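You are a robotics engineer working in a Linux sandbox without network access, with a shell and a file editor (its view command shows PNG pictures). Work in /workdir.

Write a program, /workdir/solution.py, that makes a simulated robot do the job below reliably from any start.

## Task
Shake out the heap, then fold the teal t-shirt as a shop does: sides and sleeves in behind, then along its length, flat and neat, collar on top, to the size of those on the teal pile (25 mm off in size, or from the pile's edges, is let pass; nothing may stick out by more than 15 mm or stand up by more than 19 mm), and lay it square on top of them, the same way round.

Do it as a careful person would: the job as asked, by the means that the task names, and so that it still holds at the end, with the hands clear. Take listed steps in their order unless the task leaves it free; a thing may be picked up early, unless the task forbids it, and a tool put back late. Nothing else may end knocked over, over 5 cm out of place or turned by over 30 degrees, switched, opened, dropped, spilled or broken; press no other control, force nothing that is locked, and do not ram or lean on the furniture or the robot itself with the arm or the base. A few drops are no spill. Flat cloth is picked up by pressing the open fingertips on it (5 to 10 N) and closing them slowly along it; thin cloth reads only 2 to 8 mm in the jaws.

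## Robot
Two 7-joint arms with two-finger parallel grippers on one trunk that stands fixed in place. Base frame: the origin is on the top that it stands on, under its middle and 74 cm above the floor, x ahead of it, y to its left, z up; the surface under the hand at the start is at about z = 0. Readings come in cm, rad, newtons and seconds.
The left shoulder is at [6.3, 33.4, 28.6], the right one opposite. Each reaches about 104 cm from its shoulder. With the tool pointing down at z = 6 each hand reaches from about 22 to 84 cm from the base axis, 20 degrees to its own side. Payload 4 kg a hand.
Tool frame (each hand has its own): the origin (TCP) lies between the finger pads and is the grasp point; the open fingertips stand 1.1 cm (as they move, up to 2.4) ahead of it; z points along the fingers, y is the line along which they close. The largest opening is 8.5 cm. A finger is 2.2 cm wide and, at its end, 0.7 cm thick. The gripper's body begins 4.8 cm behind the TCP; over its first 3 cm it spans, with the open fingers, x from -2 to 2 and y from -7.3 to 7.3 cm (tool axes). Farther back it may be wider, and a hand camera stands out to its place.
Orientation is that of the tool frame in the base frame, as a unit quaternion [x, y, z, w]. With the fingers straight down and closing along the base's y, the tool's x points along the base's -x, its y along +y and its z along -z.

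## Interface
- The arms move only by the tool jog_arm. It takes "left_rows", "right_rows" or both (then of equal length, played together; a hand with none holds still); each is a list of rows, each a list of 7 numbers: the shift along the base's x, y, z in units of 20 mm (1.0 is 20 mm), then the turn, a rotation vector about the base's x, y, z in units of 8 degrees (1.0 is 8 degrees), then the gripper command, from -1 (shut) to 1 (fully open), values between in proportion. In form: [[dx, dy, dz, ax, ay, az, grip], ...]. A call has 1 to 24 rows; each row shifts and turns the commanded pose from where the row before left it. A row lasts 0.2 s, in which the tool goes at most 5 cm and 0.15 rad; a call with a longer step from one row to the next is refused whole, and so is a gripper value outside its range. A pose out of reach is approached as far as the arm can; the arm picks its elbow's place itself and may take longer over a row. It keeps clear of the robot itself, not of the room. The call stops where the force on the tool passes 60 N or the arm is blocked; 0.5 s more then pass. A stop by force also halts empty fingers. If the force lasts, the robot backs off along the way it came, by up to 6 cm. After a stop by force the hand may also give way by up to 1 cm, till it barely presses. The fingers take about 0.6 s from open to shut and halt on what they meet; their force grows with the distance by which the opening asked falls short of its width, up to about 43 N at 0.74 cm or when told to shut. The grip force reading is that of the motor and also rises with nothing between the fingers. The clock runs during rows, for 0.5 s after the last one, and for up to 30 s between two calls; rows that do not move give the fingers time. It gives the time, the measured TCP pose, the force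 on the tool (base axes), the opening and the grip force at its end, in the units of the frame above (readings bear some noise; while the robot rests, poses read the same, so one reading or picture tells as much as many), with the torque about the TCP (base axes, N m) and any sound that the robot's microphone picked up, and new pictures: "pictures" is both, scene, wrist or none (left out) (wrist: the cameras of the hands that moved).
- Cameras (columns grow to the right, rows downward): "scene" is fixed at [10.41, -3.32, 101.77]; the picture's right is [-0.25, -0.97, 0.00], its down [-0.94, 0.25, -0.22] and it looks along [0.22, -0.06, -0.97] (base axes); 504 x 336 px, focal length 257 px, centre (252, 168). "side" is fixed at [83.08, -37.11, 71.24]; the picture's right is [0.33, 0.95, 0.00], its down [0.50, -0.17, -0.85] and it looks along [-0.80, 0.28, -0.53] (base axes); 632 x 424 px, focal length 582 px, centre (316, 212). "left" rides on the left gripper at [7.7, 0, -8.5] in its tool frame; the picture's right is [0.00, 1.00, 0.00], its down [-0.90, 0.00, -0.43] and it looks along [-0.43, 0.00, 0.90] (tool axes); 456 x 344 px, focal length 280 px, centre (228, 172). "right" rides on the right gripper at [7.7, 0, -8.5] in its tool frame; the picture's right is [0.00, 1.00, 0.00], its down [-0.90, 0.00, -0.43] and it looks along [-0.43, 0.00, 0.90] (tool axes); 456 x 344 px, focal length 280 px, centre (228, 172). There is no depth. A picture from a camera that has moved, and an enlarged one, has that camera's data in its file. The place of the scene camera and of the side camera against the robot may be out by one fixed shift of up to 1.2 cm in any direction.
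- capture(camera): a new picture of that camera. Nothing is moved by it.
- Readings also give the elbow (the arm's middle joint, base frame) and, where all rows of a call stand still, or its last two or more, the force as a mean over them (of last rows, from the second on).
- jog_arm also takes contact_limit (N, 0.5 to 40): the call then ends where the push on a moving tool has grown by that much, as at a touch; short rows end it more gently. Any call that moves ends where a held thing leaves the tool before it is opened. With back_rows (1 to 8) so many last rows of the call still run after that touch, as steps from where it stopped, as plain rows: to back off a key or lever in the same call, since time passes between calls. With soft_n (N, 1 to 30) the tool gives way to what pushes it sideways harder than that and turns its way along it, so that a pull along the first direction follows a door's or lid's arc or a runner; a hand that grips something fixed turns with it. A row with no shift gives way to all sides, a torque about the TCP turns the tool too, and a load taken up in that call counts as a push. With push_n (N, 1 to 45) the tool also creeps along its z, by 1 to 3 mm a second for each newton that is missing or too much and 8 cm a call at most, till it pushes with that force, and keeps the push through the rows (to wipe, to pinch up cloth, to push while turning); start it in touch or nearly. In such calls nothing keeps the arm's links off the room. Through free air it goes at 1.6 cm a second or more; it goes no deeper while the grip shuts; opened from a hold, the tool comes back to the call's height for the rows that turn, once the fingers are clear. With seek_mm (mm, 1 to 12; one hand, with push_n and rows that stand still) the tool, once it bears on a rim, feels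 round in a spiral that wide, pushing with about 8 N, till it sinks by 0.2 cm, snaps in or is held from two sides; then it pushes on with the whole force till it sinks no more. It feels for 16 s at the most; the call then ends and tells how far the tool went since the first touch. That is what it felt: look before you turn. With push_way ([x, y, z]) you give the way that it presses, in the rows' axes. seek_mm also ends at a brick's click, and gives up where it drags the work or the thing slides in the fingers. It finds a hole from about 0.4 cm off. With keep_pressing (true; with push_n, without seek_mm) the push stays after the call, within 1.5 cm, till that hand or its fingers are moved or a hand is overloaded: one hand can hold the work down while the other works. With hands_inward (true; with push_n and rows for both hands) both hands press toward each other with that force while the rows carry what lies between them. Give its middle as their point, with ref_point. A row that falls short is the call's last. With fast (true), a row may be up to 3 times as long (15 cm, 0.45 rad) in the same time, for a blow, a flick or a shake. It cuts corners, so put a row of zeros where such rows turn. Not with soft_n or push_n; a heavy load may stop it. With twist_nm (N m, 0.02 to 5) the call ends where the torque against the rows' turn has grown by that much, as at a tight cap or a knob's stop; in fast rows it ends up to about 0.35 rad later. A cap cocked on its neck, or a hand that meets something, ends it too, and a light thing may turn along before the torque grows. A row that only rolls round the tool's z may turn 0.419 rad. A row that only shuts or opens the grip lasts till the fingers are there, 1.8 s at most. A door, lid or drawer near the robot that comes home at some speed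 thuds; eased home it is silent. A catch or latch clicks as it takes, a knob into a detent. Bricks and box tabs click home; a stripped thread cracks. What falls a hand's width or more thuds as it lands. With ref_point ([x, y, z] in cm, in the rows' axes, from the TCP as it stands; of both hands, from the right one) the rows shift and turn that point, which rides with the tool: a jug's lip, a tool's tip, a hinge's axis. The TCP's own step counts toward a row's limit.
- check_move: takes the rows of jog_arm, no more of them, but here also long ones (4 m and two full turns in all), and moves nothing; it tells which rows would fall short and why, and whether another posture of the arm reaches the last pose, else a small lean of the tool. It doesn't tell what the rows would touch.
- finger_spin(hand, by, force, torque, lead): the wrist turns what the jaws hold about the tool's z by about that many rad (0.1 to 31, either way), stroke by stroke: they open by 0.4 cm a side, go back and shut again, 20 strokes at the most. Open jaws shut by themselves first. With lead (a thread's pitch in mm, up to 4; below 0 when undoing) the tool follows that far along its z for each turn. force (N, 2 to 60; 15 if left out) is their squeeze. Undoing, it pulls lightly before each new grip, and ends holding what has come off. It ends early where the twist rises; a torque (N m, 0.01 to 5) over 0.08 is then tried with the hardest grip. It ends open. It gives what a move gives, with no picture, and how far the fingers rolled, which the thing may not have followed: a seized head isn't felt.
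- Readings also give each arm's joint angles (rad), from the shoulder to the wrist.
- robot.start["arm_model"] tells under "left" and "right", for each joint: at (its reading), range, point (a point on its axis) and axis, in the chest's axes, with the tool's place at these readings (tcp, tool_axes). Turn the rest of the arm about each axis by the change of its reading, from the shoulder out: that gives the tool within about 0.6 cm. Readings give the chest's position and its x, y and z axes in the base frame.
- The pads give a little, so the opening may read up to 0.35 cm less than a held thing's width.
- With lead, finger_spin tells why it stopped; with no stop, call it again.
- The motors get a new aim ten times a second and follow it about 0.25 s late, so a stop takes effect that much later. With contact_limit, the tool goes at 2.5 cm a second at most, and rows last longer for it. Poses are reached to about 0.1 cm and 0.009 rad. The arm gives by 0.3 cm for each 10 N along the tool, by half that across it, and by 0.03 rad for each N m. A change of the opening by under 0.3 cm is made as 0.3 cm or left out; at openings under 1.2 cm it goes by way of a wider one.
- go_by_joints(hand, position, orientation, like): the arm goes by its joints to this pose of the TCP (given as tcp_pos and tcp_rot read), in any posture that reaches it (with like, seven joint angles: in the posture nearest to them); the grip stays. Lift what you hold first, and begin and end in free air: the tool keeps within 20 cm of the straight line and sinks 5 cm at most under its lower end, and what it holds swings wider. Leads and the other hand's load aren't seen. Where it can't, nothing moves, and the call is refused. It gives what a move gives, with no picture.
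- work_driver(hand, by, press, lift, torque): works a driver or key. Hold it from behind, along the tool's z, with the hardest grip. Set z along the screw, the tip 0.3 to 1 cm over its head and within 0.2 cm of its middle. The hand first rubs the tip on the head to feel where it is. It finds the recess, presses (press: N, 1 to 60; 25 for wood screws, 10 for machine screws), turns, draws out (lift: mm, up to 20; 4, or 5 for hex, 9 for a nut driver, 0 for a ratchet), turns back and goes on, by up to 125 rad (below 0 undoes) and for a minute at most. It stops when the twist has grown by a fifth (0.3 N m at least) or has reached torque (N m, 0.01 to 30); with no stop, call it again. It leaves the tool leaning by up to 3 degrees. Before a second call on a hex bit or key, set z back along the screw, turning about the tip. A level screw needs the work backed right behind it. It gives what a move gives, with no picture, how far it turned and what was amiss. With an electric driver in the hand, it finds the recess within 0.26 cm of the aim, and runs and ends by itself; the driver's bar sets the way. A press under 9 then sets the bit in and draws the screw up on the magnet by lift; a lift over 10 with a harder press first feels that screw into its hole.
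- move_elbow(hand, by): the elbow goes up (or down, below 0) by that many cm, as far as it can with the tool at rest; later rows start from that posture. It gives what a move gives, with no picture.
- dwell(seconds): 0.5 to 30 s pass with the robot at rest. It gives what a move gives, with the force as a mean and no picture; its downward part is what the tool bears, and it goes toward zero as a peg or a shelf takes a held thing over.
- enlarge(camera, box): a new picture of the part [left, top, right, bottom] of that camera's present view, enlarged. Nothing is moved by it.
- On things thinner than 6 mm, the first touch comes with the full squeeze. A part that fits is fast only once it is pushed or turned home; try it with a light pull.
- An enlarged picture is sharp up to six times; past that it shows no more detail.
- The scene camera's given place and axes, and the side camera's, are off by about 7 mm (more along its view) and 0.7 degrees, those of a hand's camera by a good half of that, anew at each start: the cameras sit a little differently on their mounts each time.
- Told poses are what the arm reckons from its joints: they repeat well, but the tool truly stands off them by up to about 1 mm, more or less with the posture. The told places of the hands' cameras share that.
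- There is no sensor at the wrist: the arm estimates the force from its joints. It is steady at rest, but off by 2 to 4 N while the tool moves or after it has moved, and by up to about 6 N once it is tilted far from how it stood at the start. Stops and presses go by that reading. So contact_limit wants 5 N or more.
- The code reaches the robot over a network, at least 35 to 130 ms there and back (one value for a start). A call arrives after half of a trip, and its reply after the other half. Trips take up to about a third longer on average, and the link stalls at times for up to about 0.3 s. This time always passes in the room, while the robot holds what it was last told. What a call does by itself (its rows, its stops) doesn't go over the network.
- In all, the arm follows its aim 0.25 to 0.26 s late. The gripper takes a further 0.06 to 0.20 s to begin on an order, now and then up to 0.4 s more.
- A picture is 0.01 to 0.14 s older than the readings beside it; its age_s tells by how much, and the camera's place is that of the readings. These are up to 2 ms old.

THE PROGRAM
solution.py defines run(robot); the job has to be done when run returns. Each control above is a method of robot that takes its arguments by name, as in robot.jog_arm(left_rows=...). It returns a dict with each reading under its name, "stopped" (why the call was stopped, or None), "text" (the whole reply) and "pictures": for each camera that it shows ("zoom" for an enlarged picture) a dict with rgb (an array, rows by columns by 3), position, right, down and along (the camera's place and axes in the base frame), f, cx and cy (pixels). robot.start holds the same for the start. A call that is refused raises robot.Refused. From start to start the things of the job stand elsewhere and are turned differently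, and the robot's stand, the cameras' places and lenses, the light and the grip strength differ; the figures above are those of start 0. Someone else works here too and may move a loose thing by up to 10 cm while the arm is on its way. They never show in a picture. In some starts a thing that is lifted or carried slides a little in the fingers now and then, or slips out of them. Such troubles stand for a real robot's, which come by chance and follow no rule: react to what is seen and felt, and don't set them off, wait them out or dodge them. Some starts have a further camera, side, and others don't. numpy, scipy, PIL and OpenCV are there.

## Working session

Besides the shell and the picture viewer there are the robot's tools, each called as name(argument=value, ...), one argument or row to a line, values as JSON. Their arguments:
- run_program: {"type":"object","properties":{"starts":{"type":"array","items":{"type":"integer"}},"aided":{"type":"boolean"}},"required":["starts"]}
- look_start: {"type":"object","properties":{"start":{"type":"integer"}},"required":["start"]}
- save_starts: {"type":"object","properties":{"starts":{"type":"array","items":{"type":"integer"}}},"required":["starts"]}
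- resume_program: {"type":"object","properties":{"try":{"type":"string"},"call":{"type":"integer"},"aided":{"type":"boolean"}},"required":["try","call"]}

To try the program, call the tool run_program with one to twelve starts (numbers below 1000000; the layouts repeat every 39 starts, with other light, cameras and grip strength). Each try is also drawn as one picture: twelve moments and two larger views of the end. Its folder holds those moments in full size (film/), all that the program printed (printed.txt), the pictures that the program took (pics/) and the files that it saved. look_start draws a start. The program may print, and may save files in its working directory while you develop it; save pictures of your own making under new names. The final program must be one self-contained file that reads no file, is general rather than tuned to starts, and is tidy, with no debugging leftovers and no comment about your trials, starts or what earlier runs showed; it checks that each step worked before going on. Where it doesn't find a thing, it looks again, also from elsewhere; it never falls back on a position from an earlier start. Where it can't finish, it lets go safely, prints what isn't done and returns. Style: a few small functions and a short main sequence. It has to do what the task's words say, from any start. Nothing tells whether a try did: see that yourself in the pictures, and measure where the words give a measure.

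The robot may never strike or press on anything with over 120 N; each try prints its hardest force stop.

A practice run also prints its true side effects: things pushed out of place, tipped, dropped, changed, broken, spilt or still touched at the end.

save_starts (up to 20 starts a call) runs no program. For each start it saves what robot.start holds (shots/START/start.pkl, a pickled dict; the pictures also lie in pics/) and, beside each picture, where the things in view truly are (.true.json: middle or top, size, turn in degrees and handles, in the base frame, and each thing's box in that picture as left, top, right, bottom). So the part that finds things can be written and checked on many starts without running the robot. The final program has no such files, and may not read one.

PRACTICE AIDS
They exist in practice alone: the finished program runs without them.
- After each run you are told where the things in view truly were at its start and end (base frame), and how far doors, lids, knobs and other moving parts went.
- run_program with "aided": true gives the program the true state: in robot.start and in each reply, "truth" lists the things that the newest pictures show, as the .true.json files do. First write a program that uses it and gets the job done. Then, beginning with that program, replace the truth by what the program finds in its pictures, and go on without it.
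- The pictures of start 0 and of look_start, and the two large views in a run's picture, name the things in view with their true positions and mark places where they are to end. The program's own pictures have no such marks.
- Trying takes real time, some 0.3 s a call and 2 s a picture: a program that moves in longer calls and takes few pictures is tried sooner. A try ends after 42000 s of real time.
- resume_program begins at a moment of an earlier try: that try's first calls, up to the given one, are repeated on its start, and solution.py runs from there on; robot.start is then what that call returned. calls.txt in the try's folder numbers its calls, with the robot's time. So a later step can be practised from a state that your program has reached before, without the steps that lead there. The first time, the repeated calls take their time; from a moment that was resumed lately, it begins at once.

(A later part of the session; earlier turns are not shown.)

```bash
cd /workdir; cat src/arms.py
```

```text
# ---------------------------------------------------------------- moving

def grip_for(opening):
    return opening / 4.25 - 1


def tip_ahead(opening):
    """How far the fingertips stand ahead of the TCP."""
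    return 1.1 + 1.3 * np.sqrt(1 - (opening / 8.5) ** 2)


class Arms:
    """The two arms. A leg of a move maps hands to (place, orientation or camera heading, grip)."""

    def __init__(self, robot):
        self.robot, self.state = robot, robot.start
        self.grip = {hand: 1.0 for hand in HANDS}
        self.wish = {hand: self.rot(hand) for hand in HANDS}

    def pos(self, hand):
        return np.array(self.state[hand + "_tcp_pos"], float)

    def rot(self, hand):
        return Rotation.from_quat(self.state[hand + "_tcp_rot"])

    def go(self, hand, p, rot):
        self.wish[hand], rot = rot, aim(hand, p, rot)
        self.state = self.robot.go_by_joints(hand=hand, position=[float(c) for c in p], orientation=rot.as_quat().tolist(),
                                             like=posture(hand, p, rot).tolist())

    def jog(self, rows, may_stop=False, **options):
        self.state = self.robot.jog_arm(**{hand + "_rows": np.array(r, float).tolist() for hand, r in rows.items()}, **options)
        self.grip.update({hand: r[-1][6] for hand, r in rows.items()})
        if self.state["stopped"] and not may_stop:
            raise Trouble(self.state["stopped"])

    def move(self, *legs, step=4.5, **options):
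        hands = [hand for hand in HANDS if any(hand in leg for leg in legs)]
        now = {hand: (self.pos(hand), self.rot(hand), self.grip[hand]) for hand in hands}
        rows = {hand: [] for hand in hands}
        for leg in legs:
            changes, count = {}, 1
            for hand in hands:
                before = (now[hand][0], self.wish[hand], now[hand][2])
                p, self.wish[hand], grip = (*leg.get(hand, ()), *before[len(leg.get(hand, ())):])
                rot = aim(hand, p, self.wish[hand])
                shift, turn = np.subtract(p, now[hand][0]), (rot * now[hand][1].inv()).as_rotvec(degrees=True)
                changes[hand], now[hand] = np.r_[shift / 2, turn / 8], (np.asarray(p, float), rot, grip)
                count = max(count, int(np.ceil(max(np.linalg.norm(shift) / step, np.linalg.norm(turn) / 8))))
            for hand in hands:
                rows[hand] += [[*changes[hand] / count, now[hand][2]]] * count
        for first in range(0, len(rows[hands[0]]), 24):
            self.jog({hand: rows[hand][first:first + 24] for hand in hands}, **options)
        for hand in hands:
            if np.linalg.norm(self.pos(hand) - now[hand][0]) > 2.5:
                note("SHORT", hand=hand, want=now[hand][0])
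                raise Trouble(f"the {hand} hand did not get to its place")

    def set_grip(self, hands, grip):
        self.jog({hand: [[0] * 6 + [grip]] for hand in hands}, may_stop=True)

    def squeeze(self, hands):
        """Shut anew where the fingers have halted on the cloth's bulk."""
        for opening in (0.5, 1.0, 0.5):
            weak = [hand for hand in hands if self.state[hand + "_grasp_force"] < 16]
            if weak:
                self.jog({hand: [[0] * 6 + [grip] for grip in (grip_for(opening), -1)] for hand in weak}, may_stop=True)
                note("regrip", opening=opening)

    def feel_height(self, hand, p):
        """The height of what lies under p, by touch."""
        self.move({hand: (at_height(p, 14), 0, -1)})
        self.jog({hand: [[0, 0, -0.25, 0, 0, 0, -1]] * 24}, may_stop=True, contact_limit=6)
        height = self.pos(hand)[2] - tip_ahead(0)
        self.move({hand: (at_height(p, 20),)})
        return height

    def picture(self, hand):
        return self.robot.capture(camera=hand)["pictures"][hand]

    def look(self, hand, eye, target, top=(1.0, 0.0, 0.0), grip=1.0):
        self.move({hand: (*view_pose(eye, target, top), grip)})
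        return self.picture(hand)

    def check_hold(self, hands):
        for hand in hands:
            if self.state[hand + "_width"] < 0.1:
                raise Trouble(f"the {hand} hand holds no cloth")

    def pinch(self, targets, opening=5.0, level=0.3, creep=None):
        """Press the open fingertips on the cloth at each hand's (place, orientation) and draw them together.

        Each hand shifts by its creep as it shuts.
        """
        above, poses = (by_tips({hand: (at_height(p, level + tip_ahead(opening) + z), rot) for hand, (p, rot) in targets.items()}, ROLL) for z in (4.0, -2.0))
        self.move({hand: (*pose, grip_for(opening)) for hand, pose in above.items()})
        self.move(poses, step=2.5)
        gaps = np.r_[np.linspace(opening, 0.75, 1 + int((opening - 0.75) / 0.8)), 0]
        rows = {hand: np.array([[*(creep[hand] if creep else np.zeros(3)) * (before - gap) / opening / 2, 0, 0, 0, grip_for(gap)]
                                for before, gap in zip(gaps, gaps[1:])]) for hand in targets}
        while len(gaps) > 1:
            self.jog({hand: r[1 - len(gaps):] for hand, r in rows.items()}, may_stop=True, push_n=7, push_way=[0, 0, -1])
            widest = max(self.state[hand + "_width"] for hand in targets)
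            gaps = gaps[1:][gaps[1:] < widest + 0.4] if self.state["stopped"] else []
        self.squeeze(targets)

    def take(self, targets, least=None, inward=np.zeros(3), opening=5.0, **options):
        """Pinch, and again a little farther in where the jaws hold less than least."""
        for wanted in (least or {}, least or {}, {}):
            self.pinch(targets, opening, **options)
            note("took", widths=[100 * self.state[hand + "_width"] for hand in HANDS], forces=[self.state[hand + "_grasp_force"] for hand in HANDS])
            targets = {hand: (p + inward, rot) for hand, (p, rot) in targets.items() if self.state[hand + "_width"] < wanted.get(hand, 0.1)}
            if not targets:
                return
            opening = min(opening + 1.0, 8.4)
            self.set_grip(targets, grip_for(opening))
            self.move({hand: (self.pos(hand) + 5 * UP,) for hand in targets})
        raise Trouble("the fingers do not get hold of the cloth")

    def release(self, hands, sweep=np.zeros(3), opening=3.5, rise=16):
        """Let go; with sweep, the fingers lay the held edge over that way as they leave."""
        self.set_grip(hands, grip_for(opening))
        aside = {hand: self.pos(hand) + sweep for hand in hands}
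        self.move({hand: (aside[hand],) for hand in hands}, {hand: (aside[hand] + 6 * UP,) for hand in hands},
                  {hand: (aside[hand] + rise * UP + 0.4 * rise * way(0),) for hand in hands}, step=2.5)

    def shake(self, hands, times):
        self.jog({hand: [[0, 0, dz, 0, 0, 0, -1] for dz in (-3.5, 0, 3.5, 0) * times] for hand in hands}, fast=True)
        self.check_hold(hands)

    def stretch(self, most):
        """Draw the right hand away until the cloth between the hands is taut, then ease it."""
        self.jog({"right": [[0, -0.5, 0, 0, 0, 0, -1]] * most}, may_stop=True, contact_limit=5)
        self.check_hold(HANDS)
        return self.pos("right")[1] + 1.0
```

```bash
cd /workdir; cat src/main.py
```

```text
# ---------------------------------------------------------------- looking round

def find_pile(arms):
    """The pile's rectangle, the height of its top and the table's far end."""
    for x, y in ((38, 26), (46, 8), (34, 44), (50, 26)):
        try:
            middle = box_round(Plan(arms.look("left", [x, y, 70], [x - 2, y, 0]), 3.0).keep_pile()).middle
            break
        except Trouble:
            continue
    else:
        raise Trouble("no pile of folded shirts is in sight")
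    top = arms.feel_height("left", middle)
    pic = arms.look("left", at_height(middle, 58) + [2, 0, 0], middle - [6, 0, 0])
    pile = box_round(Plan(pic, top - 0.7).keep_pile())
    pile.top, pile.far = top, table_end(Plan(pic, 0.0), 0, (pile.middle[1] - 45, pile.middle[1] - 20))
    pile.hem_y = pile.middle[1] - 23 - np.clip(pile.middle[1] - 37, 0, 2)
    return pile


def see_shirt(pic, pile, z=0.5):
    plan = Plan(pic, z)
    pile_seen = SimpleNamespace(**vars(pile))
    pile_seen.middle = pile.middle + (pile.middle - at_height(plan.eye)) * 0.5 * pile.top / (plan.eye[2] - pile.top)
    return plan.keep(~plan.inside(pile_seen, 1.5))


def overview(arms, pile):
    y = pile.hem_y - 33
    arms.move({"left": ([42, pile.middle[1] + 6, 38], -50, 1), "right": ([44, min(y, -25), 38], 0, -1)})
    plan = see_shirt(arms.look("right", [39, y, 73], [37, y, 0], grip=-1), pile)
    arms.go("right", [46, -40, 36], -20)
    return plan


def find_tip(arms, pile, middle):
    """A place just inside the end of cloth that sticks out farthest from the heap, and the way that it points."""
    eye = np.array([max(middle[0], 34), middle[1], 55])
    plan = see_shirt(arms.look("right", eye, at_height(middle) - [3, 0, 0], at_height(eye) - [6, -33, 0]), pile, 1.0)
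    middle, rim = plan.xyz[plan.cloth].mean(0), plan.rim()
    reach = np.linalg.norm(rim - middle, axis=1)
    tip = rim[np.linalg.norm(rim - rim[reach.argmax()], axis=1) < 1.5].mean(0)
    out = unit(tip - middle)
    return tip - 2.8 * out, bearing(out)


def facing(hand, p, heading):
    """Of heading and its opposite, the one that puts the camera on the side away from the arm's base."""
    outward = bearing(np.subtract(p, [6, 33 * SIDE[hand], 0]))
    return outward + (heading - outward + 90) % 180 - 90


def find_collar(plan, shoulders=((3.5, -13), (3.5, 13)), near=None):
    """The middle of the collar's points, the way to the hem and the way to the far side."""
    origin, heading, score = plan.fit([shoulders[0], *COLLAR, shoulders[1]], range(63, 115, 3), near)
    note("collar", neck=origin + 2.2 * way(heading), heading=heading, score=score, yellow=plan.yellow.sum() * CELL ** 2)
    if score < 0.55:
        raise Trouble("the collar does not lie open")
    return origin, way(heading), way(heading - 90)


# ---------------------------------------------------------------- shaking out

def level_hand(heading):
    return tool(way(heading), -UP)


def lift_heap(arms, pile):
    plan = overview(arms, pile)
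    arms.go("left", [58, 40, 27], level_hand(-100))
    p, heading = find_tip(arms, pile, plan.xyz[plan.cloth].mean(0))
    arms.take({"right": (p, facing("right", p, heading))}, inward=-1.5 * way(heading))
    arms.move({"right": (at_height(p, 20),)}, {"right": ([44, -8, 60], 30)}, {"right": ([45, -8, 99], 30)})
    arms.shake(["right"], 1)


def catch_lowest(arms):
    """Take the hanging cloth's lowest tip with the left hand; gives the hanging length."""
    holder, ahead = arms.pos("right"), way(-88)
    for _ in range(3):
        arms.move({"left": ([59, 16, 27], level_hand(-115), 1)})
        first = lowest_ray(arms.picture("left"), holder)
        arms.move({"left": (sum(first) - 17 * ahead + 1.8 * UP, level_hand(-88))})
        tip = meeting_point([first, lowest_ray(arms.picture("left"), holder)])
        note("tip", first=sum(first), tip=tip)
        if np.linalg.norm(tip - sum(first)) < 14:
            arms.move({"left": (tip - 9 * ahead + 2 * UP,)}, {"left": (tip + 0.5 * ahead + 2 * UP,)}, step=3)
            arms.set_grip(["left"], -1)
            arms.squeeze(["left"])
            if arms.state["left_width"] > 0.1:
                return np.linalg.norm(holder - tip)
            arms.move({"left": (tip - 15 * ahead, level_hand(-88), 1)})
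    raise Trouble("the lowest tip was not caught")


def lay_diagonal(arms, pile, length):
    """Shake the shirt between both hands, lay it down toward the robot and free the right hand."""
    x0, left = min(55, pile.far - 10), pile.hem_y - 1
    x1, right = max(22, x0 - 30), left - min(68, length - 7)

    def both(x, z):
        return {"left": ([x, left, z], 70), "right": ([x, right, z], 0)}

    arms.move({"right": ([44, (right - 8) / 2, 80], 10), "left": ([46, left, 42], tool([0.4, -0.8, -1], way(80)))}, both(x0, 54))
    arms.shake(HANDS, 1)
    arms.move(both(x0 - 1, 44), both(x1, 13))
    arms.set_grip(["right"], 0.2)
    arms.move({"right": ([x1 + 6, right + 4, 30], -10, 1)})
    return see_shirt(arms.look("right", [x0 - 3, right + 26, 54], [x0 - 9, right + 26, 0]), pile)


def along_y(left, right, camera=-90, rise=0.0):
    """Legs for two hands that hold a line of the shirt across the robot."""
    return lambda x, z: {"left": ([x, left, z + rise], camera), "right": ([x, right, z], -90)}


def take_shoulder(arms, pile, plan):
    """With the hem's corner in the left hand, take the shoulder on the same side and lift both."""
    origin, heading, score = plan.fit(SLEEVE, range(90, 181, 3))
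    note("diagonal", neck=origin + 2.2 * way(heading), heading=heading, score=score, yellow=plan.yellow.sum() * CELL ** 2)
    if score < 0.55:
        raise Trouble("no sleeve lies open")
    p, left = origin + 8.8 * way(heading) + 21 * way(heading - 90), pile.hem_y - 1
    arms.take({"right": (p, heading - 180)})
    arms.move({"right": (p + [-3, -6, 18], heading - 190), "left": ([33, left, 26], 70)}, along_y(left, left - 54, 70, 1.5)(44, 59))
    return along_y(left, arms.stretch(9), 70, 1.5)


def draw_over_edge(arms, pile, both, x):
    """Shake the shirt by the held line and draw it over the table's far edge, so that it lies flat with that line at x."""
    arms.move(both(46, 58))
    arms.shake(HANDS, 1)
    arms.move(both(pile.far + 8, 54), both(pile.far + 9, 27), both(pile.far - 11, 20), both(x + 3, 7), both(x, 3.5))
    arms.release(HANDS)
    return overview(arms, pile)


def take_far_line(arms, pile, plan, half, taper=0.0):
    """Pinch the flat shirt at the shoulder, half from its middle, and at the hem, nearer to it by taper, and lift that line."""
    origin, u, far = find_collar(plan, ((4.3, -15), (3.5, 13)))
    side = plan.edge(plan.edge(origin + 30 * u + 5 * far, u) - 8 * u, far)
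    half = min(half, pile.far - 4 - max(origin[0], side[0] - HALF_HEM))
    on_line = side - (HALF_HEM + 0.3 - half + 0.9 * taper) * far
    shoulder = origin + (0.42 * half) * u + half * far
    u = unit(on_line - shoulder)
    hem = plan.edge(on_line - 8 * u, u) - 2.5 * u
    note("line", side=side, shoulder=shoulder, hem=hem, length=np.linalg.norm(hem - shoulder))
    if not 50 < np.linalg.norm(hem - shoulder) < 63:
        raise Trouble("the shirt does not lie flat")
    arms.take({"left": (hem, bearing(-u)), "right": (shoulder, bearing(-u))}, {"left": 0.265 if half < 18 else 0.22}, -1.5 * u)
    length, left = (arms.pos("left") - arms.pos("right")) @ u, pile.hem_y - 2.5
    slack = along_y(left, left - length + 1)
    arms.move(slack((shoulder[0] + hem[0]) / 2 - 6, 20), slack(48, 57))
    return along_y(left, left - length - 2)


# ---------------------------------------------------------------- folding

def sleeve_end(plan, pile, origin, u, far):
    """The place to pinch the far sleeve: just inside its tip, or short of the table's edge."""
    cloth = plan.xyz[plan.cloth]
    cloth = cloth[(cloth[:, 0] < pile.far - 2.5) & ((cloth - origin) @ u < 34)]
    along, out = (cloth - origin) @ u, (cloth - origin) @ far
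    tip = along[out > out.max() - 1.5]
    return origin + min(tip.min() + 2.5, tip.mean()) * u + (out.max() - (V.side_in + 0.4 if np.ptp(tip) < 9 else 1.3)) * far


def fold_far_side(arms, pile, plan):
    origin, u, far = find_collar(plan, ((4.3, -15), (3.0, 12)))
    near = [plan.edge(origin + d * u, -far) for d in (9, 59)]
    corner = plan.edge(plan.edge(origin + 40 * u + 14 * far, u) - V.side_end * u, far)
    grips = {"right": sleeve_end(plan, pile, origin, u, far), "left": corner - V.side_in * far}
    note("half", near=[(n - origin) @ far for n in near], grips=[[(p - origin) @ u, (p - origin) @ far] for p in grips.values()])
    heading = bearing(near[1] - near[0]) - 90
    far = way(heading)
    arms.take({hand: (p, heading - 90) for hand, p in grips.items()}, inward=-0.7 * far, opening=V.side_open)
    beyond = {hand: (p - near[0]) @ far - V.width + 2 * V.taper * ((p - origin) @ u - 6) / 59 for hand, p in grips.items()}

    def both(turn):
        leg = {}
        for hand, p in grips.items():
            r = beyond[hand] - V.short * turn / 180
            shift = (r * np.cos(np.radians(turn)) - beyond[hand]) * far
            z = 3.2 + (V.side_z - 3.2) * turn / 180 + 0.8 * max(r, 4) * np.sin(np.radians(turn))
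            leg[hand] = (at_height(p + shift, z), pitched(heading, heading - 90, V.lean * turn / 180))
        return leg

    arms.move(*[both(turn) for turn in range(30, 181, 30)], step=3.5)
    arms.release(HANDS, -V.sweep * far, V.side_let)
    return overview(arms, pile)


def take_corners(arms, plan, middle, u, far_hand, s, level):
    """Pinch both corners of the end that lies from middle along u; gives the middle between the hands and half their span."""
    far, end = way(bearing(u) - 90), plan.edge(middle, u)
    grips, creep = {}, {}
    for hand in HANDS:
        sign = 1 if hand == far_hand else -1
        side = plan.edge(end - 4.5 * u + 6 * sign * far, sign * far)
        corner = plan.edge(side - 2.5 * sign * far - 3 * u, u) + 2.5 * sign * far
        into = way(bearing(-u) + sign * s.angle)
        grips[hand] = (corner - s.end_in * u - s.side_in * sign * far, pitched(bearing(into), bearing(into) + 90, s.tilt))
        creep[hand] = s.creep * s.open / 2 * into * (1 if s.angle == 0 else -1)
        note("corner", hand=hand, corner=corner)
    arms.move(by_tips({hand: (p + 13 * UP, rot) for hand, (p, rot) in grips.items()}, ROLL))
    arms.take(grips, dict.fromkeys(HANDS, s.least), -0.5 * u, s.open, level=level, creep=creep)
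    tips = [at_height(arms.pos(hand) + arms.rot(hand).apply([0, 0, 2.4])) for hand in HANDS]
    return np.mean(tips, 0), np.linalg.norm(np.subtract(*tips)) / 2


def abreast(middle, heading, half, pitch=0, about=PITCH):
    """A leg for two hands whose fingertips stand side by side across heading, with the fingers pitched toward it."""
    return by_tips({hand: (middle + SIDE[hand] * half * way(heading + 90), pitched(heading, heading + 90, pitch)) for hand in HANDS}, about)


def fold_length(arms, pile, plan):
    """Take the strip's hem, draw the strip up to the pile and lay the hem on the shoulders."""
    origin, u, far = find_collar(plan)
    sides = {d: [plan.edge(origin + d * u + 6 * far * (s > 0), s * far) for s in (1, -1)] for d in (8, 14, 22, 54, 62)}
    note("strip", widths=[np.linalg.norm(a - b) for a, b in sides.values()], mids=[((a + b) / 2 - origin) @ far for a, b in sides.values()])
    low, s = np.mean(sides[62], 0), V.hem
    middle, half = take_corners(arms, plan, low, unit(low - np.mean(sides[8], 0)), "right", s, 0.6)
    x, y = min(42, pile.far - 17), min(pile.middle[1] - 52, -22)

    def both(middle, z, heading=-90, pitch=0):
        return by_tips({hand: (at_height(middle, z) - SIDE[hand] * (half + 0.3) * way(heading + 90),
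                               pitched(heading, heading + 90, max(pitch, -10) if hand == "left" else pitch)) for hand in HANDS})

    arms.move(both([x, middle[1] + 4], 12.5), both([x + 1, y + 46], 29.5, pitch=-15))
    arms.move(both([x, y + 35], 27.5, -93), both([x - 1, y + 26], 23.5, -95), both([x - 1, y + 18], 18.5, -95), step=3.5)
    origin = find_collar(see_shirt(arms.picture("right"), pile, 0.2), ((3.0, -12), (3.0, 12)), np.array([x - 3, y - 2, 0]))[0]
    u = unit([x + 2.5, y + 46, 0] - origin)
    last = origin + (V.hem_at + s.bite + 0.4 * (V.hem_z - 1.8)) * u
    arms.move(both(last + 4 * u, 9.5, bearing(-u), -8), both(last, V.hem_z, bearing(-u), -V.hem_lean), step=3)
    arms.set_grip(HANDS, grip_for(V.hem_let))
    arms.move(*[both(last - V.hem_sweep * u, V.hem_z + z, bearing(-u), -V.hem_lean) for z in (0, 5)], step=2.5)
    arms.move({"right": ([46, -48, 24], 0, 1), "left": ([38, y + 16, 24], 0, 1)})
    return look_at_packet(arms, pile, origin + 18 * u, bearing(u))


def look_at_packet(arms, pile, middle, heading):
    """The folded shirt's rectangle on the table; its heading, near the given one, runs from the collar to the fold."""
    plan = see_shirt(arms.look("left", at_height(middle, 50) + [2, 0, 0], middle - [4, 0, 0]), pile, 1.3)
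    box = box_round(plan)
    if way(box.heading) @ way(heading) < 0:
        box.heading = bearing(-way(box.heading))
    note("packet", box=box)
    box.plan = plan
    return box


def lay_on_pile(arms, pile, box):
    """Lift the folded shirt by the corners of its fold, turn its front to the robot and lay it on the pile, collar first."""
    s, u, e = V.fold, way(box.heading), way(pile.heading)
    arms.move({"left": (at_height(box.middle + 17 * u, 24) + [12, 0, 0], 0, 1)})
    middle, half = take_corners(arms, box.plan, box.middle, u, "left", s, 1.1)
    peek("foldgrip", ("left",))
    hang, turn = box.length + 2.5 - s.bite, box.heading - 180
    high = pile.top + hang + 4.5
    start, last = pile.middle - V.start * e, pile.middle + (box.length / 2 + 2 - s.bite) * e

    def both(p, z, heading=pile.heading, pitch=-V.put_lean):
        return abreast(at_height(p, z), heading, half + V.taut, pitch, PITCH if z < 20 else None)

    lifted = middle - 12 * u
    carry = [both(lifted + (start - lifted) * [share ** 2, share, 0], high, turn + (pile.heading - turn) * turned, -V.put_lean * share ** 2)
             for share, turned in ((0, 0.25), (0.25, 0.5), (0.5, 0.75), (0.75, 1), (0.95, 1), (1, 1))]
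    arms.move(both(middle - 1 * u, 12, turn, 0), both(middle - 7 * u, 26, turn, 0), step=3)
    arms.move(*carry, step=V.carry)
    peek("over", ("scene",))
    arms.move(*[both(start + ahead * e, pile.top + hang - down) for ahead, down in ((2, 0), (7.5, 6.5), (15.5, 13.5))],
              both(last - 9 * e, pile.top + 11.5), both(last - 3 * e, pile.top + V.put_z + 3), both(last, pile.top + V.put_z), step=2.8)
    peek("put", ("left",))
    arms.set_grip(HANDS, grip_for(V.put_open))
    arms.move(*[both(last + V.put_sweep * e, pile.top + V.put_z + z) for z in (0, 6)], both(last - 4 * e, 24), step=2.5)


def pat_down(arms, pile, gap=1.2):
    """Pat the folds along both sides and the far end with the open fingertips."""
    e, n, z = way(pile.heading), way(pile.heading + 90), pile.top + tip_ahead(8.5) + gap
    legs = []
    spots = [(x, 11.7, 90) for x in (-7.5, -3.3, 7.5, 11.7)] + [(16.3, 9, 0)]
    for x, half, camera in spots:
        def both(h):
            return {hand: (at_height(pile.middle + x * e + SIDE[hand] * half * n, z + h), pile.heading + camera, 1) for hand in HANDS}
        if not legs:
            arms.move(both(14))
        legs += [both(6), both(0), both(0), both(6)]
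    arms.move(*legs, step=3)
    arms.move(both(16))


def do_job(robot):
    arms = Arms(robot)
    arms.go("right", [45, -50, 45], 0)
    arms.go("left", [44, 12, 48], -20)
    pile = find_pile(arms)
    note("pile", pile=pile)
    lift_heap(arms, pile)
    length = catch_lowest(arms)
    note("caught", length=length)
    plan = lay_diagonal(arms, pile, length)
    near = np.clip(pile.far - 52, 15, 22)
    plan = draw_over_edge(arms, pile, take_shoulder(arms, pile, plan), near)
    if plan.yellow.sum() * CELL ** 2 < 20:
        plan = draw_over_edge(arms, pile, take_far_line(arms, pile, plan, 20.2), near)
    plan = draw_over_edge(arms, pile, take_far_line(arms, pile, plan, V.half, V.taper), near)
    plan = fold_far_side(arms, pile, plan)
    box = fold_length(arms, pile, plan)
    lay_on_pile(arms, pile, box)
    inspect(arms, pile, "end")
    pat_down(arms, pile)
    inspect(arms, pile, "pat")
```

```bash
cd /workdir; cat src/dev.py src/ident.py src/plan.py; cat /tmp/proto.py; cat tools/fake.py
```

```text
# ================================================================ development only
import sys, time, pickle
V = SimpleNamespace()
def L(*a):
    with open("log.txt", "a") as f: print(*a, file=f)
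def fmt(x):
    if isinstance(x, SimpleNamespace): return "{" + " ".join(f"{k}={fmt(v)}" for k, v in vars(x).items()) + "}"
    try: return str(np.round(np.asarray(x, float), 2 if np.ndim(x) == 0 else 1).tolist())
    except Exception: return str(x)
def note(tag, **k):
    L("##", tag, " ".join(f"{a}={fmt(b)}" for a, b in k.items()))
    if tag == "pile":
        L("## true", [(t["centre"], t["yaw"]) for t in SPY.piles or []])
class Spy:
    def __init__(s, robot):
        s.r = robot; s.start = robot.start; s.Refused = robot.Refused; s.n = 0; s.t0 = time.time(); s.truth = None; s.piles = None; s.tag = None; s.last = robot.start
    def __getattr__(s, name):
        def call(**k):
            fr, st = sys._getframe(1), []
            while fr and fr.f_code.co_name not in ("run", "do_job"):
                st.append(fr.f_code.co_name); fr = fr.f_back
            st = [x for x in st[::-1] if x not in ("jog", "picture")]
            r = getattr(s.r, name)(**k); s.n += 1
            T = r.get("truth") or []
            for t in T:
                if t["name"] == "teal t-shirt": s.truth = t
            P = [t for t in T if t["name"].startswith("folded")]
            if P: s.piles = P
            if name in ("capture", "enlarge"):
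                tag = (s.tag or "-".join(st[:2])) + "_" + k["camera"]
                pic = r["pictures"]["zoom" if name == "enlarge" else k["camera"]]
                t = s.truth
                L(f"{s.n} PIC {tag}", *([t["own_corners"], "neck", t["neck"], "open", t["lies_open"], "top", t["top_z"], "box", t["corners"]] if t else []))
            else:
                s.last = r
                L(f"{s.n} {'/'.join(st)} t={r['t']} real={time.time()-s.t0:.0f}", *[f"| {r[h+'_tcp_pos']} F{r[h+'_force']} w{r[h+'_width']}/{r[h+'_grasp_force']}" for h in HANDS], "STOP " + r["stopped"] if r.get("stopped") else "")
            return r
        return call
def peek(tag, cams=("scene", "side")):
    SPY.tag = tag
    for c in cams:
        try: SPY.capture(camera=c)
        except SPY.Refused: pass
    SPY.tag = None
def inspect(arms, pile, tag):
    m = pile.middle
    arms.move({"right": ([42, -25, 35], 10, 1), "left": ([42, m[1] + 4, 35], 0, 1)})
    for i, dx in enumerate((-4, 8)):
        SPY.tag = f"{tag}{i}"; arms.look("left", [m[0] + dx, m[1], 50], [m[0] - 6 + dx / 3, m[1], 0])
    if tag == "end": return
    arms.move({"right": ([m[0] + 2, m[1] - 44, 26], tool([0, 0.5, -1], [0, -1, 0]))})
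    SPY.tag = tag + "low"; arms.look("right", [m[0] + 2, m[1] - 46, 11], [m[0], m[1], 2], [0, 0, -1]); SPY.tag = None
    arms.move({"right": ([42, -25, 35], -20, 1)})
def run(robot):
    global SPY
    SPY = Spy(robot); sid = ident(robot)
    vars(V).update(DEFAULT); vars(V).update(PLAN.get(sid, {})); L("start", sid, vars(V))
    try: (globals().get("test_job") or do_job)(SPY)
    except Trouble as e:
        L("TROUBLE", e); print("trouble", e); peek("trouble")
TAB = {0: [45.85, 3.22, 42.8, -45.82], 1: [43.41, 15.15, 43.07, -16.12], 2: [36.86, 39.98, 37.59, 1.73], 3: [43.07, 33.29, 36.89, -7.21], 4: [43.82, 13.88, 49.22, -23.18], 5: [49.42, 37.08, 45.38, -7.46], 6: [42.96, 43.7, 45.31, -8.19], 7: [41.95, 18.85, 43.34, -15.34], 8: [45.74, 4.85, 39.75, -23.18], 9: [54.08, 5.15, 47.2, -26.95], 10: [54.32, 1.07, 42.46, -49.26], 11: [45.81, -3.98, 42.53, -46.04], 12: [43.65, 14.51, 43.44, -15.19], 13: [54.33, -2.36, 51.03, -52.29], 14: [45.88, -2.32, 44.43, -46.37], 15: [39.38, 23.8, 37.31, -4.86], 16: [40.93, 20.89, 48.79, -24.1], 17: [42.51, 17.5, 48.9, -23.66], 18: [53.99, 5.89, 41.99, -40.49], 19: [44.72, 43.97, 37.62, -0.09], 20: [36.62, 8.64, 39.6, -23.52], 21: [45.56, -6.23, 48.21, -48.0], 22: [45.79, -4.6, 42.93, -54.49], 23: [54.35, 0.28, 45.16, -43.51], 24: [44.61, 11.06, 36.22, -28.39], 25: [45.74, 4.62, 47.58, -39.05], 26: [40.21, 36.51, 37.62, -1.16], 27: [45.91, -2.25, 38.53, -49.43], 28: [53.94, 6.87, 36.43, -28.15], 29: [45.34, 7.81, 45.01, -30.49], 30: [44.05, 13.21, 41.05, -20.75], 31: [54.22, 4.1, 36.91, -27.52], 32: [42.21, 18.1, 41.51, -19.69], 33: [42.32, 17.95, 48.9, -23.71], 34: [45.65, 5.14, 48.44, -45.26], 35: [44.32, 12.06, 52.16, -40.94], 36: [45.34, 7.88, 33.53, -31.49], 37: [43.29, 15.58, 43.01, -16.27], 38: [45.95, 0.2, 40.59, -43.33]}
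def ident(robot):
    s = robot.start; v = np.array(s["left_tcp_pos"][:2] + s["right_tcp_pos"][:2])
    return min(TAB, key=lambda i: np.linalg.norm(v - TAB[i]))
def spec(**k):
    s = SimpleNamespace(**{**dict(angle=0, open=5.0, end_in=2.5, side_in=2.5, tilt=8, creep=1, least=0.2), **k})
    vars(s).setdefault("bite", s.end_in + s.open / 2)
    return s
H4, H6, H7 = spec(open=4.0, end_in=1.2, side_in=2.0), spec(open=5.0, end_in=0.6, side_in=2.3), spec(open=4.6, end_in=1.3, side_in=2.2)
F3, F5, F6 = spec(open=6.0, end_in=1.0, side_in=3.3, least=0.45), spec(open=7.0, end_in=1.5, side_in=3.3, least=0.45), spec(open=6.0, end_in=1.5, side_in=4.2, least=0.45)
F7, F8 = spec(open=7.5, end_in=1.25, side_in=4.2, least=0.45), spec(open=7.0, end_in=0.5, side_in=2.8, least=0.45)
DEFAULT = dict(side_open=5.0, side_in=2.2, side_z=4.5, short=4.1, sweep=4.5, side_let=2.7, lean=25, half=13.7, taper=2.0, width=26.6, side_end=2.6,
               hem=H4, hem_at=2.3, hem_z=2.5, hem_lean=25, hem_sweep=5.0, hem_let=4.0,
               fold=F3, taut=0.2, start=17.0, carry=3.5, put_lean=25, put_z=2.0, put_open=4.5, put_sweep=5.0)
PLAN = {0: dict(hem=H6, fold=F3, start=16.0), 19: dict(hem=H6, fold=F5, taper=1.3), 21: dict(hem=H7, fold=F6, start=15.0), 12: dict(hem=H4, fold=F7, put_sweep=6.0),
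        2: dict(hem=H7, fold=F8, taper=1.3, start=18.5), 7: dict(hem=H4, fold=F5, taper=2.7, put_sweep=6.0), 25: dict(hem=H6, fold=F6, taper=1.3, carry=2.5), 8: dict(hem=H7, fold=F3, taper=2.7, taut=-0.5),
        6: dict(hem=H4, fold=F8, taut=0.7), 13: dict(hem=H6, fold=F7, taper=1.3, start=15.0, put_sweep=6.0), 23: dict(hem=H7, fold=F5, carry=4.5, put_sweep=6.0), 30: dict(hem=H4, fold=F3, taper=2.0, start=18.5)}
import sys,re,time; sys.path.insert(0,'/workdir/tools')
from common import *; import rp
exec(open('/workdir/src/core.py').read())
ims=[]
for run in (17,18):
  for sid in rp.sids(run):
    P={t:(f,tr) for t,f,tr in rp.pics(run,sid)}
    tag='pat' if 'pat1_left' in P else 'end'
    if tag+'1_left' not in P: continue
    log=open(f'/workdir/runs/{run:03d}_start{sid}/log.txt').read()
    m=re.search(r'## pile pile=\{middle=(\[.*?\]) heading=(\S+) length=(\S+) width=(\S+) top=(\S+)',log)
    pile=SimpleNamespace(middle=np.array(eval(m.group(1))),heading=float(m.group(2)),length=float(m.group(3)),width=float(m.group(4)),top=float(m.group(5)),level=3.85)
    cams=[load(P[tag+f'{i}_left'][0]) for i in (0,1)]; t0=time.time()
    r=Relief(cams,pile); shirt=r.shirt_on(pile); U,W,Z=r.u,r.v,r.z
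    rows=(U[:,0]>-11)&(U[:,0]<14); cols=abs(W[0])<10
    L=np.where(shirt,W,-99)[rows].max(1); R=np.where(shirt,W,99)[rows].min(1); F=np.where(shirt,U,-99)[:,cols].max(0)
    bump=lambda e:(e-np.polyval(np.polyfit(np.arange(len(e)),e,1),np.arange(len(e)))).max()
    zz=Z[ndimage.binary_erosion(shirt,iterations=2)]
    print(run,sid,tag,'shift',(r.print_pose()-[8.4,.8,-3.2]).round(1),f'L {L.min():.1f}..{L.max():.1f} b{bump(L):.1f} R {R.min():.1f}..{R.max():.1f} b{bump(-R):.1f} F {F.min():.1f}..{F.max():.1f} z',np.percentile(zz,[50,99.5,100]).round(1),P[tag+'0_left'][1]['top'],round(time.time()-t0,1))
    a=cv2.applyColorMap(np.uint8(np.clip((Z-2)/7,0,1)*255),cv2.COLORMAP_TURBO)[...,::-1].copy(); a[~r.cloth]=0; a[shirt^ndimage.binary_erosion(shirt)]=255
    im=cv2.resize(a[::-1,::-1],None,fx=1.7,fy=1.7); cv2.putText(im,f'{run} {sid}',(3,14),0,.5,(255,255,255),1); ims.append(im)
save('/workdir/view/a.png',tile(ims,6))
"""kinematic dry run with schematic pictures: checks that code runs, poses have margin and arms keep apart"""
import sys,pickle,numpy as np,os,json,glob,cv2
sys.path.insert(0,'/workdir/tools'); from common import project
from scipy.spatial.transform import Rotation as Rot
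os.makedirs('/tmp/dry',exist_ok=True)
src=open('/workdir/solution.py').read()
LIM = np.array([3.05, 2.19, 3.05, 2.53, 3.05, 2.04, 3.05])
def layout(sid):
    T={'p':dict(centre={8:[50,37],25:[42.4,35]}.get(sid),yaw=88)}
    for f in glob.glob(f'/workdir/shots/{sid}/pics/*.true.json'):
        for t in json.load(open(f))['things']:
            if t['name']=='teal t-shirt': T['s']=t
            elif t['name'].startswith('folded') and t['centre'][2]>2: T['p']=t
    return T
def balls(h,p,R):
    q=G['posture'](h,p,R); s=G['SIDE'][h]; M=R.as_matrix(); p=np.array(p); S=np.array([6,33*s,28.57]); az=-s*q[0]
    E=S+42.08*np.array([np.sin(q[1])*np.cos(az),np.sin(q[1])*np.sin(az),np.cos(q[1])]); W=p-30.95*M[:,2]
    o=[(a+(b-a)*t,r) for a,b,r in ((S*[1,1,0],S,4.6),(S,E,5.5),(E,W,4.8),(W,p-8*M[:,2],4.6)) for t in np.linspace(0,1,10)]
    o+=[(p+M@[7.7,0,-9.5],3),(p,1.5),(p+M@[0,4.5,-6],2.5),(p+M@[0,-4.5,-6],2.5)]
    return np.array([x[0] for x in o]),np.array([x[1] for x in o])
def stack():
    fr,st=sys._getframe(1),[]
    while fr: st.append(fr.f_code.co_name); fr=fr.f_back
    return st
TOP=[(2,-9.7),(0,-7.7),(1.7,-4.5),(2.2,0),(1.7,4.5),(0,7.7),(2,9.7)]
HALF=[(6.8,20.8),(17.3,36),(29.8,29.6),(28.4,24.3),(67.5,22.7)]
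MIR=lambda l:[(u,-v) for u,v in l[::-1]]
STAGES=('lay_diagonal','draw_over_edge','fold_far_side','fold_length','lay_on_pile')
class R:
    dry=1
    class Refused(Exception): pass
    def __init__(s,sid):
        s.start=pickle.load(open(f'/workdir/shots/{sid}/start.pkl','rb')); s.s=dict(s.start); s.t=0; s.bad={}; T=layout(sid)
        s.p=np.array(T['p']['centre'][:2]); s.yaw=T['p']['yaw']-90; s.far=57+5*np.ceil((s.p[0]-37.5)/5)
        s.heap=np.array(T['s']['centre'][:2]); s.tip=np.array(T['s']['own_corners'][2][:2]); s.rel={}; s.stage='heap'; s.drags=0; s.O=None
    def out(s): s.s=dict(s.s,t=round(s.t,1)); return s.s
    def flag(s,k,v,info):
        st=[x for x in stack() if x not in('flag','chk','jog_arm','call','jog','move','go_by_joints')]; i=max(i for i,x in enumerate(st) if x in('do_job','test_job')); k=('/'.join(st[:i][::-1][:3]),k)
        if k not in s.bad or v<s.bad[k][0]: s.bad[k]=(round(float(v),2),info)
    def chk(s):
        B={}
        for h in ('left','right'):
            p,R=s.s[h+'_tcp_pos'],Rot.from_quat(s.s[h+'_tcp_rot']); q=G['posture'](h,p,R); m=min((LIM-abs(q)).min(),q[3]-0.3); s.s[h+'_joint angles']=q.tolist()
            if s.t>7 and not m>0.03: s.flag('lim '+h,m if m==m else -9,(np.round(p).tolist(),np.round(q,1).tolist()))
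            if s.t>7 and q[1]<-0.25 and s.s[h+'_width']==0.4 and 'overview' not in stack(): s.flag('q2 '+h,q[1],np.round(p).tolist())
            B[h]=balls(h,p,R); c,r=B[h]; g=(np.hypot(c[:,0],c[:,1])-r-np.where(c[:,2]<8,7,3)).min()
            if s.t>7 and g<3: s.flag('pole '+h,g,np.round(p).tolist())
            g=(np.linalg.norm(c[30:,None]-c[:10],axis=2)-r[30:,None]-r[:10]).min()
            if g<3: s.flag('base '+h,g,np.round(p).tolist())
            g=(c[30:41,2]-r[30:41]).min()
            if g<1: s.flag('table '+h,g,np.round(p).tolist())
        g=(np.linalg.norm(B['left'][0][:,None]-B['right'][0],axis=2)-B['left'][1][:,None]-B['right'][1]); ij=np.unravel_index(g.argmin(),g.shape); g=g.min()
        if g<3 and s.t>7: s.flag('arms',g,[np.round(s.s[h+'_tcp_pos']).tolist() for h in B]+[int(i) for i in ij])
    def go_by_joints(s,hand,position,orientation,like=None):
        s.s=dict(s.s); s.s[hand+'_tcp_pos']=position; s.s[hand+'_tcp_rot']=orientation; s.t+=4; s.chk(); return s.out()
    def jog_arm(s,**k):
        s.s=dict(s.s); n=max(len(k.get(h+'_rows') or []) for h in ('left','right')); assert 0<n<=24
        if 'contact_limit' in k: n=n*5//9
        for i in range(n):
            for h in ('left','right'):
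                rows=k.get(h+'_rows')
                if not rows: continue
                r=np.array(rows[i]); f=3 if k.get('fast') else 1
                assert np.linalg.norm(r[:3])*2<=5*f and np.radians(np.linalg.norm(r[3:6])*8)<=0.15*f and -1<=r[6]<=1,r
                s.s[h+'_tcp_pos']=(np.array(s.s[h+'_tcp_pos'])+2*r[:3]).round(3).tolist()
                s.s[h+'_tcp_rot']=(Rot.from_rotvec(np.radians(8*r[3:6]))*Rot.from_quat(s.s[h+'_tcp_rot'])).as_quat().tolist()
                if s.s[h+'_width']<=0.4 and r[6]>-0.9 and 'set_grip' in stack():
                    st=stack(); p=np.array(s.s[h+'_tcp_pos'][:2])
                    for name in STAGES:
                        if name in st: s.stage=name; s.rel[h]=p; s.drags+=(name=='draw_over_edge' and h=='right'); break
                s.s[h+'_width']=max(0.4,(r[6]+1)*4.25); s.s[h+'_grasp_force']=30
            s.chk()
        s.t+=0.5+0.2*n; return s.out()
    def capture(s,camera):
        if camera not in('left','right'): return dict(s.out(),pictures={camera:None})
        R_=Rot.from_quat(s.s[camera+'_tcp_rot']); p=np.array(s.s[camera+'_tcp_pos'])
        c=dict(position=p+R_.apply([7.7,0,-8.5]),right=R_.apply([0,1,0]),down=R_.apply([-0.9023,0,-0.4311]),along=R_.apply([-0.4311,0,0.9023]),f=280,cx=228,cy=172)
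        im=np.full((344,456,3),(70,55,30),np.uint8); way=G['way']; TEAL=(40,125,130); YEL=(220,190,70)
        def poly(P,col):
            P=np.array(P,float); P=np.concatenate([a+(b-a)*np.linspace(0,1,20)[:,None] for a,b in zip(P,np.roll(P,-1,0))]); P=P[(P-c['position'])@c['along']>2]
            if len(P)>2: cv2.fillPoly(im,[np.int32(np.clip(project(c,P),-4000,4000)*8-4)],col,shift=3)
        def shirt(O,h,out,z,up=0):
            f=lambda l:[np.minimum(np.r_[O[:2],z]+u*way(h)+v*way(h+90),[s.far+1,99,99]) for u,v in l]
            poly(f(out),TEAL)
            if up: poly(f([(24,-8),(28.5,-8),(28.5,8),(24,8)]),YEL)
        poly([(-10,s.p[1]-97,0),(s.far,s.p[1]-97,0),(s.far,s.p[1]+25,0),(-10,s.p[1]+25,0)],(190,190,180))
        shirt(s.p-18.6*way(s.yaw)[:2],s.yaw,TOP+[(4,14.3),(37.2,14.3),(37.2,-14.3),(4,-14.3)],3.9,1)
        L=np.array(s.s['right_tcp_pos']); st=stack(); rect=lambda l:TOP+[(4,13.5),(l,13.6-l*0.028),(l,-13.6+l*0.028),(4,-13.5)]
        if 'catch_lowest' in st: poly([L,L+[9,0,-40],L+[6,0,-62],L+[4,3,-71],L+[-8,0,-55],L+[-7,0,-30]],TEAL)
        elif s.stage=='heap':
            a=G['bearing'](s.tip-s.heap); poly([np.r_[s.tip,0]]+[np.r_[s.heap,0]+11*way(a+t) for t in range(30,340,20)],TEAL)
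        elif s.stage=='lay_diagonal': shirt(s.rel['right']+[19,9],137,TOP+HALF+MIR(HALF),0.3)
        elif s.stage=='draw_over_edge' and s.drags<3: shirt(s.rel['right']+[19,-8.8],91,TOP+[(6.8,21),(67.5,22.7)]+MIR(HALF),0.3,s.drags==2)
        elif s.stage=='draw_over_edge': s.O=s.rel['right']+[13,-6]; shirt(s.O,90,TOP+[(4,13.5),(67.5,11.8)]+MIR(HALF),0.3)
        elif s.stage=='fold_far_side' and 'overview' in st: shirt(s.O,90,rect(67.5),0.3)
        elif s.stage=='fold_far_side': s.O=L[:2]+[-15.5,-20.5]; shirt(s.O,82,rect(36),0.3)
        elif s.stage=='fold_length': shirt(s.O,82,rect(36.5),1.3)
        else: shirt(s.p-18.3*way(s.yaw)[:2],s.yaw,rect(36.5),6,1)
        return dict(s.out(),pictures={camera:dict(c,rgb=im)})
    def dwell(s,seconds): s.t+=seconds; return s.out()
os.chdir('/tmp/dry')
for sid in map(int,sys.argv[1:]):
    open('log.txt','w'); G={}; exec(src,G); r=R(sid); G['run'](r); print('start',sid,'time',round(r.t),r.stage)
    for k,v in r.bad.items(): print('   ',k,v)
```

```bash
cd /workdir; for s in 0 19 21 12 2 7 25 8 6 13 23 30; do echo -n "$s: "; grep -E "PIC (look_at|fold_length-look_at|end0|pat0)" runs/018_start$s/log.txt | sed -E 's/.*PIC (\S+) .* top (\S+) .*/\1 \2/' | tr '\n' ' '; echo; done; cat tools/endnum.py; cat tools/rp.py; cat tools/common.py; grep -E "^##" runs/018_start30/log.txt | cut -c1-220
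```

```text
0: fold_length-look_at_packet_left 4.7 end0_left 8.1 pat0_left 7.5 
19: 
21: fold_length-look_at_packet_left 4.5 end0_left 9.3 pat0_left 8.2 
12: fold_length-look_at_packet_left 4.4 end0_left 8.3 pat0_left 7.6 
2: 
7: fold_length-look_at_packet_left 5.0 end0_left 9.0 pat0_left 8.0 
25: fold_length-look_at_packet_left 5.4 end0_left 8.2 pat0_left 7.7 
8: fold_length-look_at_packet_left 5.6 end0_left 9.1 pat0_left 8.3 
6: fold_length-look_at_packet_left 4.1 end0_left 8.5 pat0_left 8.3 
13: fold_length-look_at_packet_left 4.1 end0_left 8.6 pat0_left 7.9 
23: fold_length-look_at_packet_left 4.7 end0_left 8.8 pat0_left 8.2 
30: fold_length-look_at_packet_left 4.7 end0_left 8.1 pat0_left 7.9 
"""truth in the pile's frame: endnum.py RUN sids|all TAGREGEX"""
import sys,re,numpy as np; sys.path.insert(0,'/workdir/tools')
from rp import pics,sids
run,ss,pat=sys.argv[1:4]
for sid in (sids(run) if ss=='all' else ss.split(',')):
    log=open(f'/workdir/runs/{int(run):03d}_start{sid}/log.txt').read()
    P=eval(re.search(r'## true (.*)',log).group(1)); c,yaw=max(P,key=lambda p:p[0][2]); a=np.radians((yaw+180)%180-90)
    f=lambda p:np.r_[(np.array(p[:2])-c[:2])@np.array([[np.cos(a),-np.sin(a)],[np.sin(a),np.cos(a)]]),p[2]].round(1).tolist()
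    for tag,fn,t in pics(run,sid):
        if re.search(pat,tag) and t:
            B=np.array([f(p) for p in t['box']]); s=B[np.argsort(B[:,0])]; near,far=s[:2].mean(0),s[2:].mean(0)
            w=np.linalg.norm(s[0,:2]-s[1,:2]); 
            print(sid,tag,f"near={near[0]+18.6:+.1f} far={far[0]-18.6:+.1f} y={near[1]:+.1f}/{far[1]:+.1f} width={w:.1f} top={t['top']} neck={f(t['neck'])} hems={[f(p) for p in t['own_corners'][:2]]} sleeves={[f(p) for p in t['own_corners'][2:]]}")
import sys,glob,os,re,json; sys.path.insert(0,os.path.dirname(__file__))
from common import *
def pics(run,sid):
    d=f'/workdir/runs/{int(run):03d}_start{sid}'
    files=sorted(f for f in glob.glob(d+'/pics/*.png') if not os.path.basename(f).startswith('000'))
    files.sort(key=lambda f:int(os.path.basename(f).split('_')[0]))
    lines=[l for l in open(d+'/log.txt') if ' PIC ' in l]
    out=[]
    for f,l in zip(files,lines):
        m=re.match(r'(\d+) PIC (\S+) ?(.*)',l.strip()); t=None
        if m.group(3):
            mm=re.match(r'(\[\[.*?\]\]) neck (\[.*?\]) open (\S+) top (\S+) box (\[\[.*\]\])',m.group(3))
            if mm: t=dict(own_corners=json.loads(mm.group(1)),neck=json.loads(mm.group(2)),open=float(mm.group(3)),top=float(mm.group(4)),box=json.loads(mm.group(5)))
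        out.append((m.group(2),f,t))
    return out
def sids(run): return sorted(int(f.split('start')[-1]) for f in glob.glob(f'/workdir/runs/{int(run):03d}_start*'))
if __name__=='__main__':
    # rp.py out ncol scale mode run sids(,|all) tagregex
    out,n,sc,mode,run,ss,pat=sys.argv[1],int(sys.argv[2]),float(sys.argv[3]),sys.argv[4],sys.argv[5],sys.argv[6],sys.argv[7]
    ims=[]
    for sid in (sids(run) if ss=='all' else ss.split(',')):
        for tag,f,t in pics(run,sid):
            if not re.search(pat,tag): continue
            c=load(f); pts=(t['own_corners']+[t['neck']]) if t else []
            if mode=='ortho':
                res=0.25/sc; im=ortho(c,0,85,-75,35,res); uv=[((35-p[1])/res,(85-p[0])/res) for p in pts]; im=grid(im,85,35,res)
            else:
                k=sc*456/c['rgb'].shape[1]
                im=np.ascontiguousarray(cv2.resize(c['rgb'],None,fx=k,fy=k,interpolation=cv2.INTER_AREA if k<1 else cv2.INTER_CUBIC)); uv=[project(c,p)*k for p in pts]
            for i,p in enumerate(uv):
                if np.abs(p).max()<3000: cv2.circle(im,(int(p[0]),int(p[1])),2,[(255,0,0),(255,128,0),(255,0,255),(80,80,255),(255,255,255)][i],-1)
            cv2.putText(im,f"{sid} {tag} top={t['top'] if t else ''}",(3,14),0,0.45,(255,255,0),1)
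            ims.append(im)
    save(out,tile(ims,n))
import pickle, numpy as np, cv2, json
def project(cam,P):
    P=np.asarray(P,float)-np.asarray(cam['position'])
    z=P@np.asarray(cam['along'])
    z=np.where(z>1e-3,z,1e-3)
    return np.stack([cam['cx']+cam['f']*(P@np.asarray(cam['right']))/z, cam['cy']+cam['f']*(P@np.asarray(cam['down']))/z],-1)
def ortho(cam,x0=-30,x1=90,y0=-100,y1=80,res=0.4,z=0):
    xs=np.arange(x1,x0,-res); ys=np.arange(y1,y0,-res)
    X,Y=np.meshgrid(xs,ys,indexing='ij')
    uv=project(cam,np.stack([X,Y,X*0+z],-1)).astype(np.float32)-0.5
    return cv2.remap(cam['rgb'],uv[...,0],uv[...,1],cv2.INTER_LINEAR)
def grid(im,x1=90,y1=80,res=0.4,step=20):
    im=im.copy()
    for x in range(-200,200,step):
        r=int((x1-x)/res)
        if 0<=r<im.shape[0]:
            im[r,::4]=(255,0,0); cv2.putText(im,str(x),(0,r),0,0.35,(255,255,0),1)
    for y in range(-200,200,step):
        c=int((y1-y)/res)
        if 0<=c<im.shape[1]:
            im[::4,c]=(255,0,0); cv2.putText(im,str(y),(c,10),0,0.35,(255,255,0),1)
    return im
def tile(ims,n):
    h=max(i.shape[0] for i in ims); w=max(i.shape[1] for i in ims)
    o=[]
    for i in ims:
        a=np.zeros((h,w,3),np.uint8); a[:i.shape[0],:i.shape[1]]=i; o.append(a)
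    while len(o)%n: o.append(o[0]*0)
    return np.vstack([np.hstack(o[i:i+n]) for i in range(0,len(o),n)])
def save(p,im): cv2.imwrite(p,np.ascontiguousarray(im[...,::-1]))
def load(p):
    c=json.load(open(p[:-4]+'.json')); c={k:(np.array(v) if isinstance(v,list) else v) for k,v in c.items()}
    c['rgb']=np.ascontiguousarray(cv2.imread(p)[...,::-1]); return c
## pile pile={middle=[49.0, 30.0, 0.0] heading=-8.3 length=35.66 width=28.63 top=3.87 far=72.9 hem_y=7.01}
## true [([48.3, 29.9, 2.9], 81.0)]
## regrip opening=0.5
## regrip opening=1.0
## regrip opening=0.5
## took widths=[852.0, 68.0] forces=[0.0, 14.7]
## tip first=[38.9, -3.4, 23.9] tip=[40.1, -2.4, 24.0]
## caught length=74.89
## diagonal neck=[43.7, -51.4, 0.0] heading=136.05 score=0.79 yellow=15.93
## took widths=[27.0, 32.0] forces=[37.0, 31.6]
## collar neck=[40.9, -58.1, 0.0] heading=90.2 score=0.82 yellow=0.0
## line side=[60.8, -0.8, 0.0] shoulder=[61.0, -51.7, 0.0] hem=[57.6, 5.8, 0.0] length=57.6
## regrip opening=0.5
## took widths=[32.0, 32.0] forces=[37.6, 38.2]
## collar neck=[40.1, -59.5, 0.0] heading=89.27 score=0.85 yellow=57.51
## line side=[64.1, -2.0, 0.0] shoulder=[53.9, -56.1, 0.0] hem=[52.9, 3.7, 0.0] length=59.87
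## took widths=[20.0, 32.0] forces=[23.0, 37.8]
## took widths=[36.0, 32.0] forces=[37.5, 38.1]
## collar neck=[33.4, -58.1, 0.0] heading=90.31 score=0.9 yellow=0.0
## half near=[-13.5, -13.8] grips=[[18.4, 33.1], [65.6, 19.8]]
## took widths=[24.0, 24.0] forces=[33.8, 37.7]
## collar neck=[34.1, -57.7, 0.0] heading=91.38 score=0.88 yellow=0.0
## strip widths=[25.9, 26.2, 25.6, 23.6, 23.5] mids=[-0.3, -0.2, 0.0, -0.6, -1.0]
## corner hand=left corner=[19.7, 7.6, 0.0]
## corner hand=right corner=[43.0, 8.7, 0.0]
## regrip opening=0.5
## took widths=[15.0, 24.0] forces=[37.9, 37.8]
## took widths=[24.0, 24.0] forces=[36.9, 37.6]
## collar neck=[39.4, -24.5, 0.0] heading=83.56 score=0.9 yellow=0.0
## packet box={middle=[40.8, -9.2, 0.0] heading=84.94 length=36.19 width=27.02}
## corner hand=left corner=[55.4, 7.1, 0.0]
## corner hand=right corner=[28.9, 9.4, 0.0]
## regrip opening=0.5
## took widths=[68.0, 77.0] forces=[33.0, 24.5]
```

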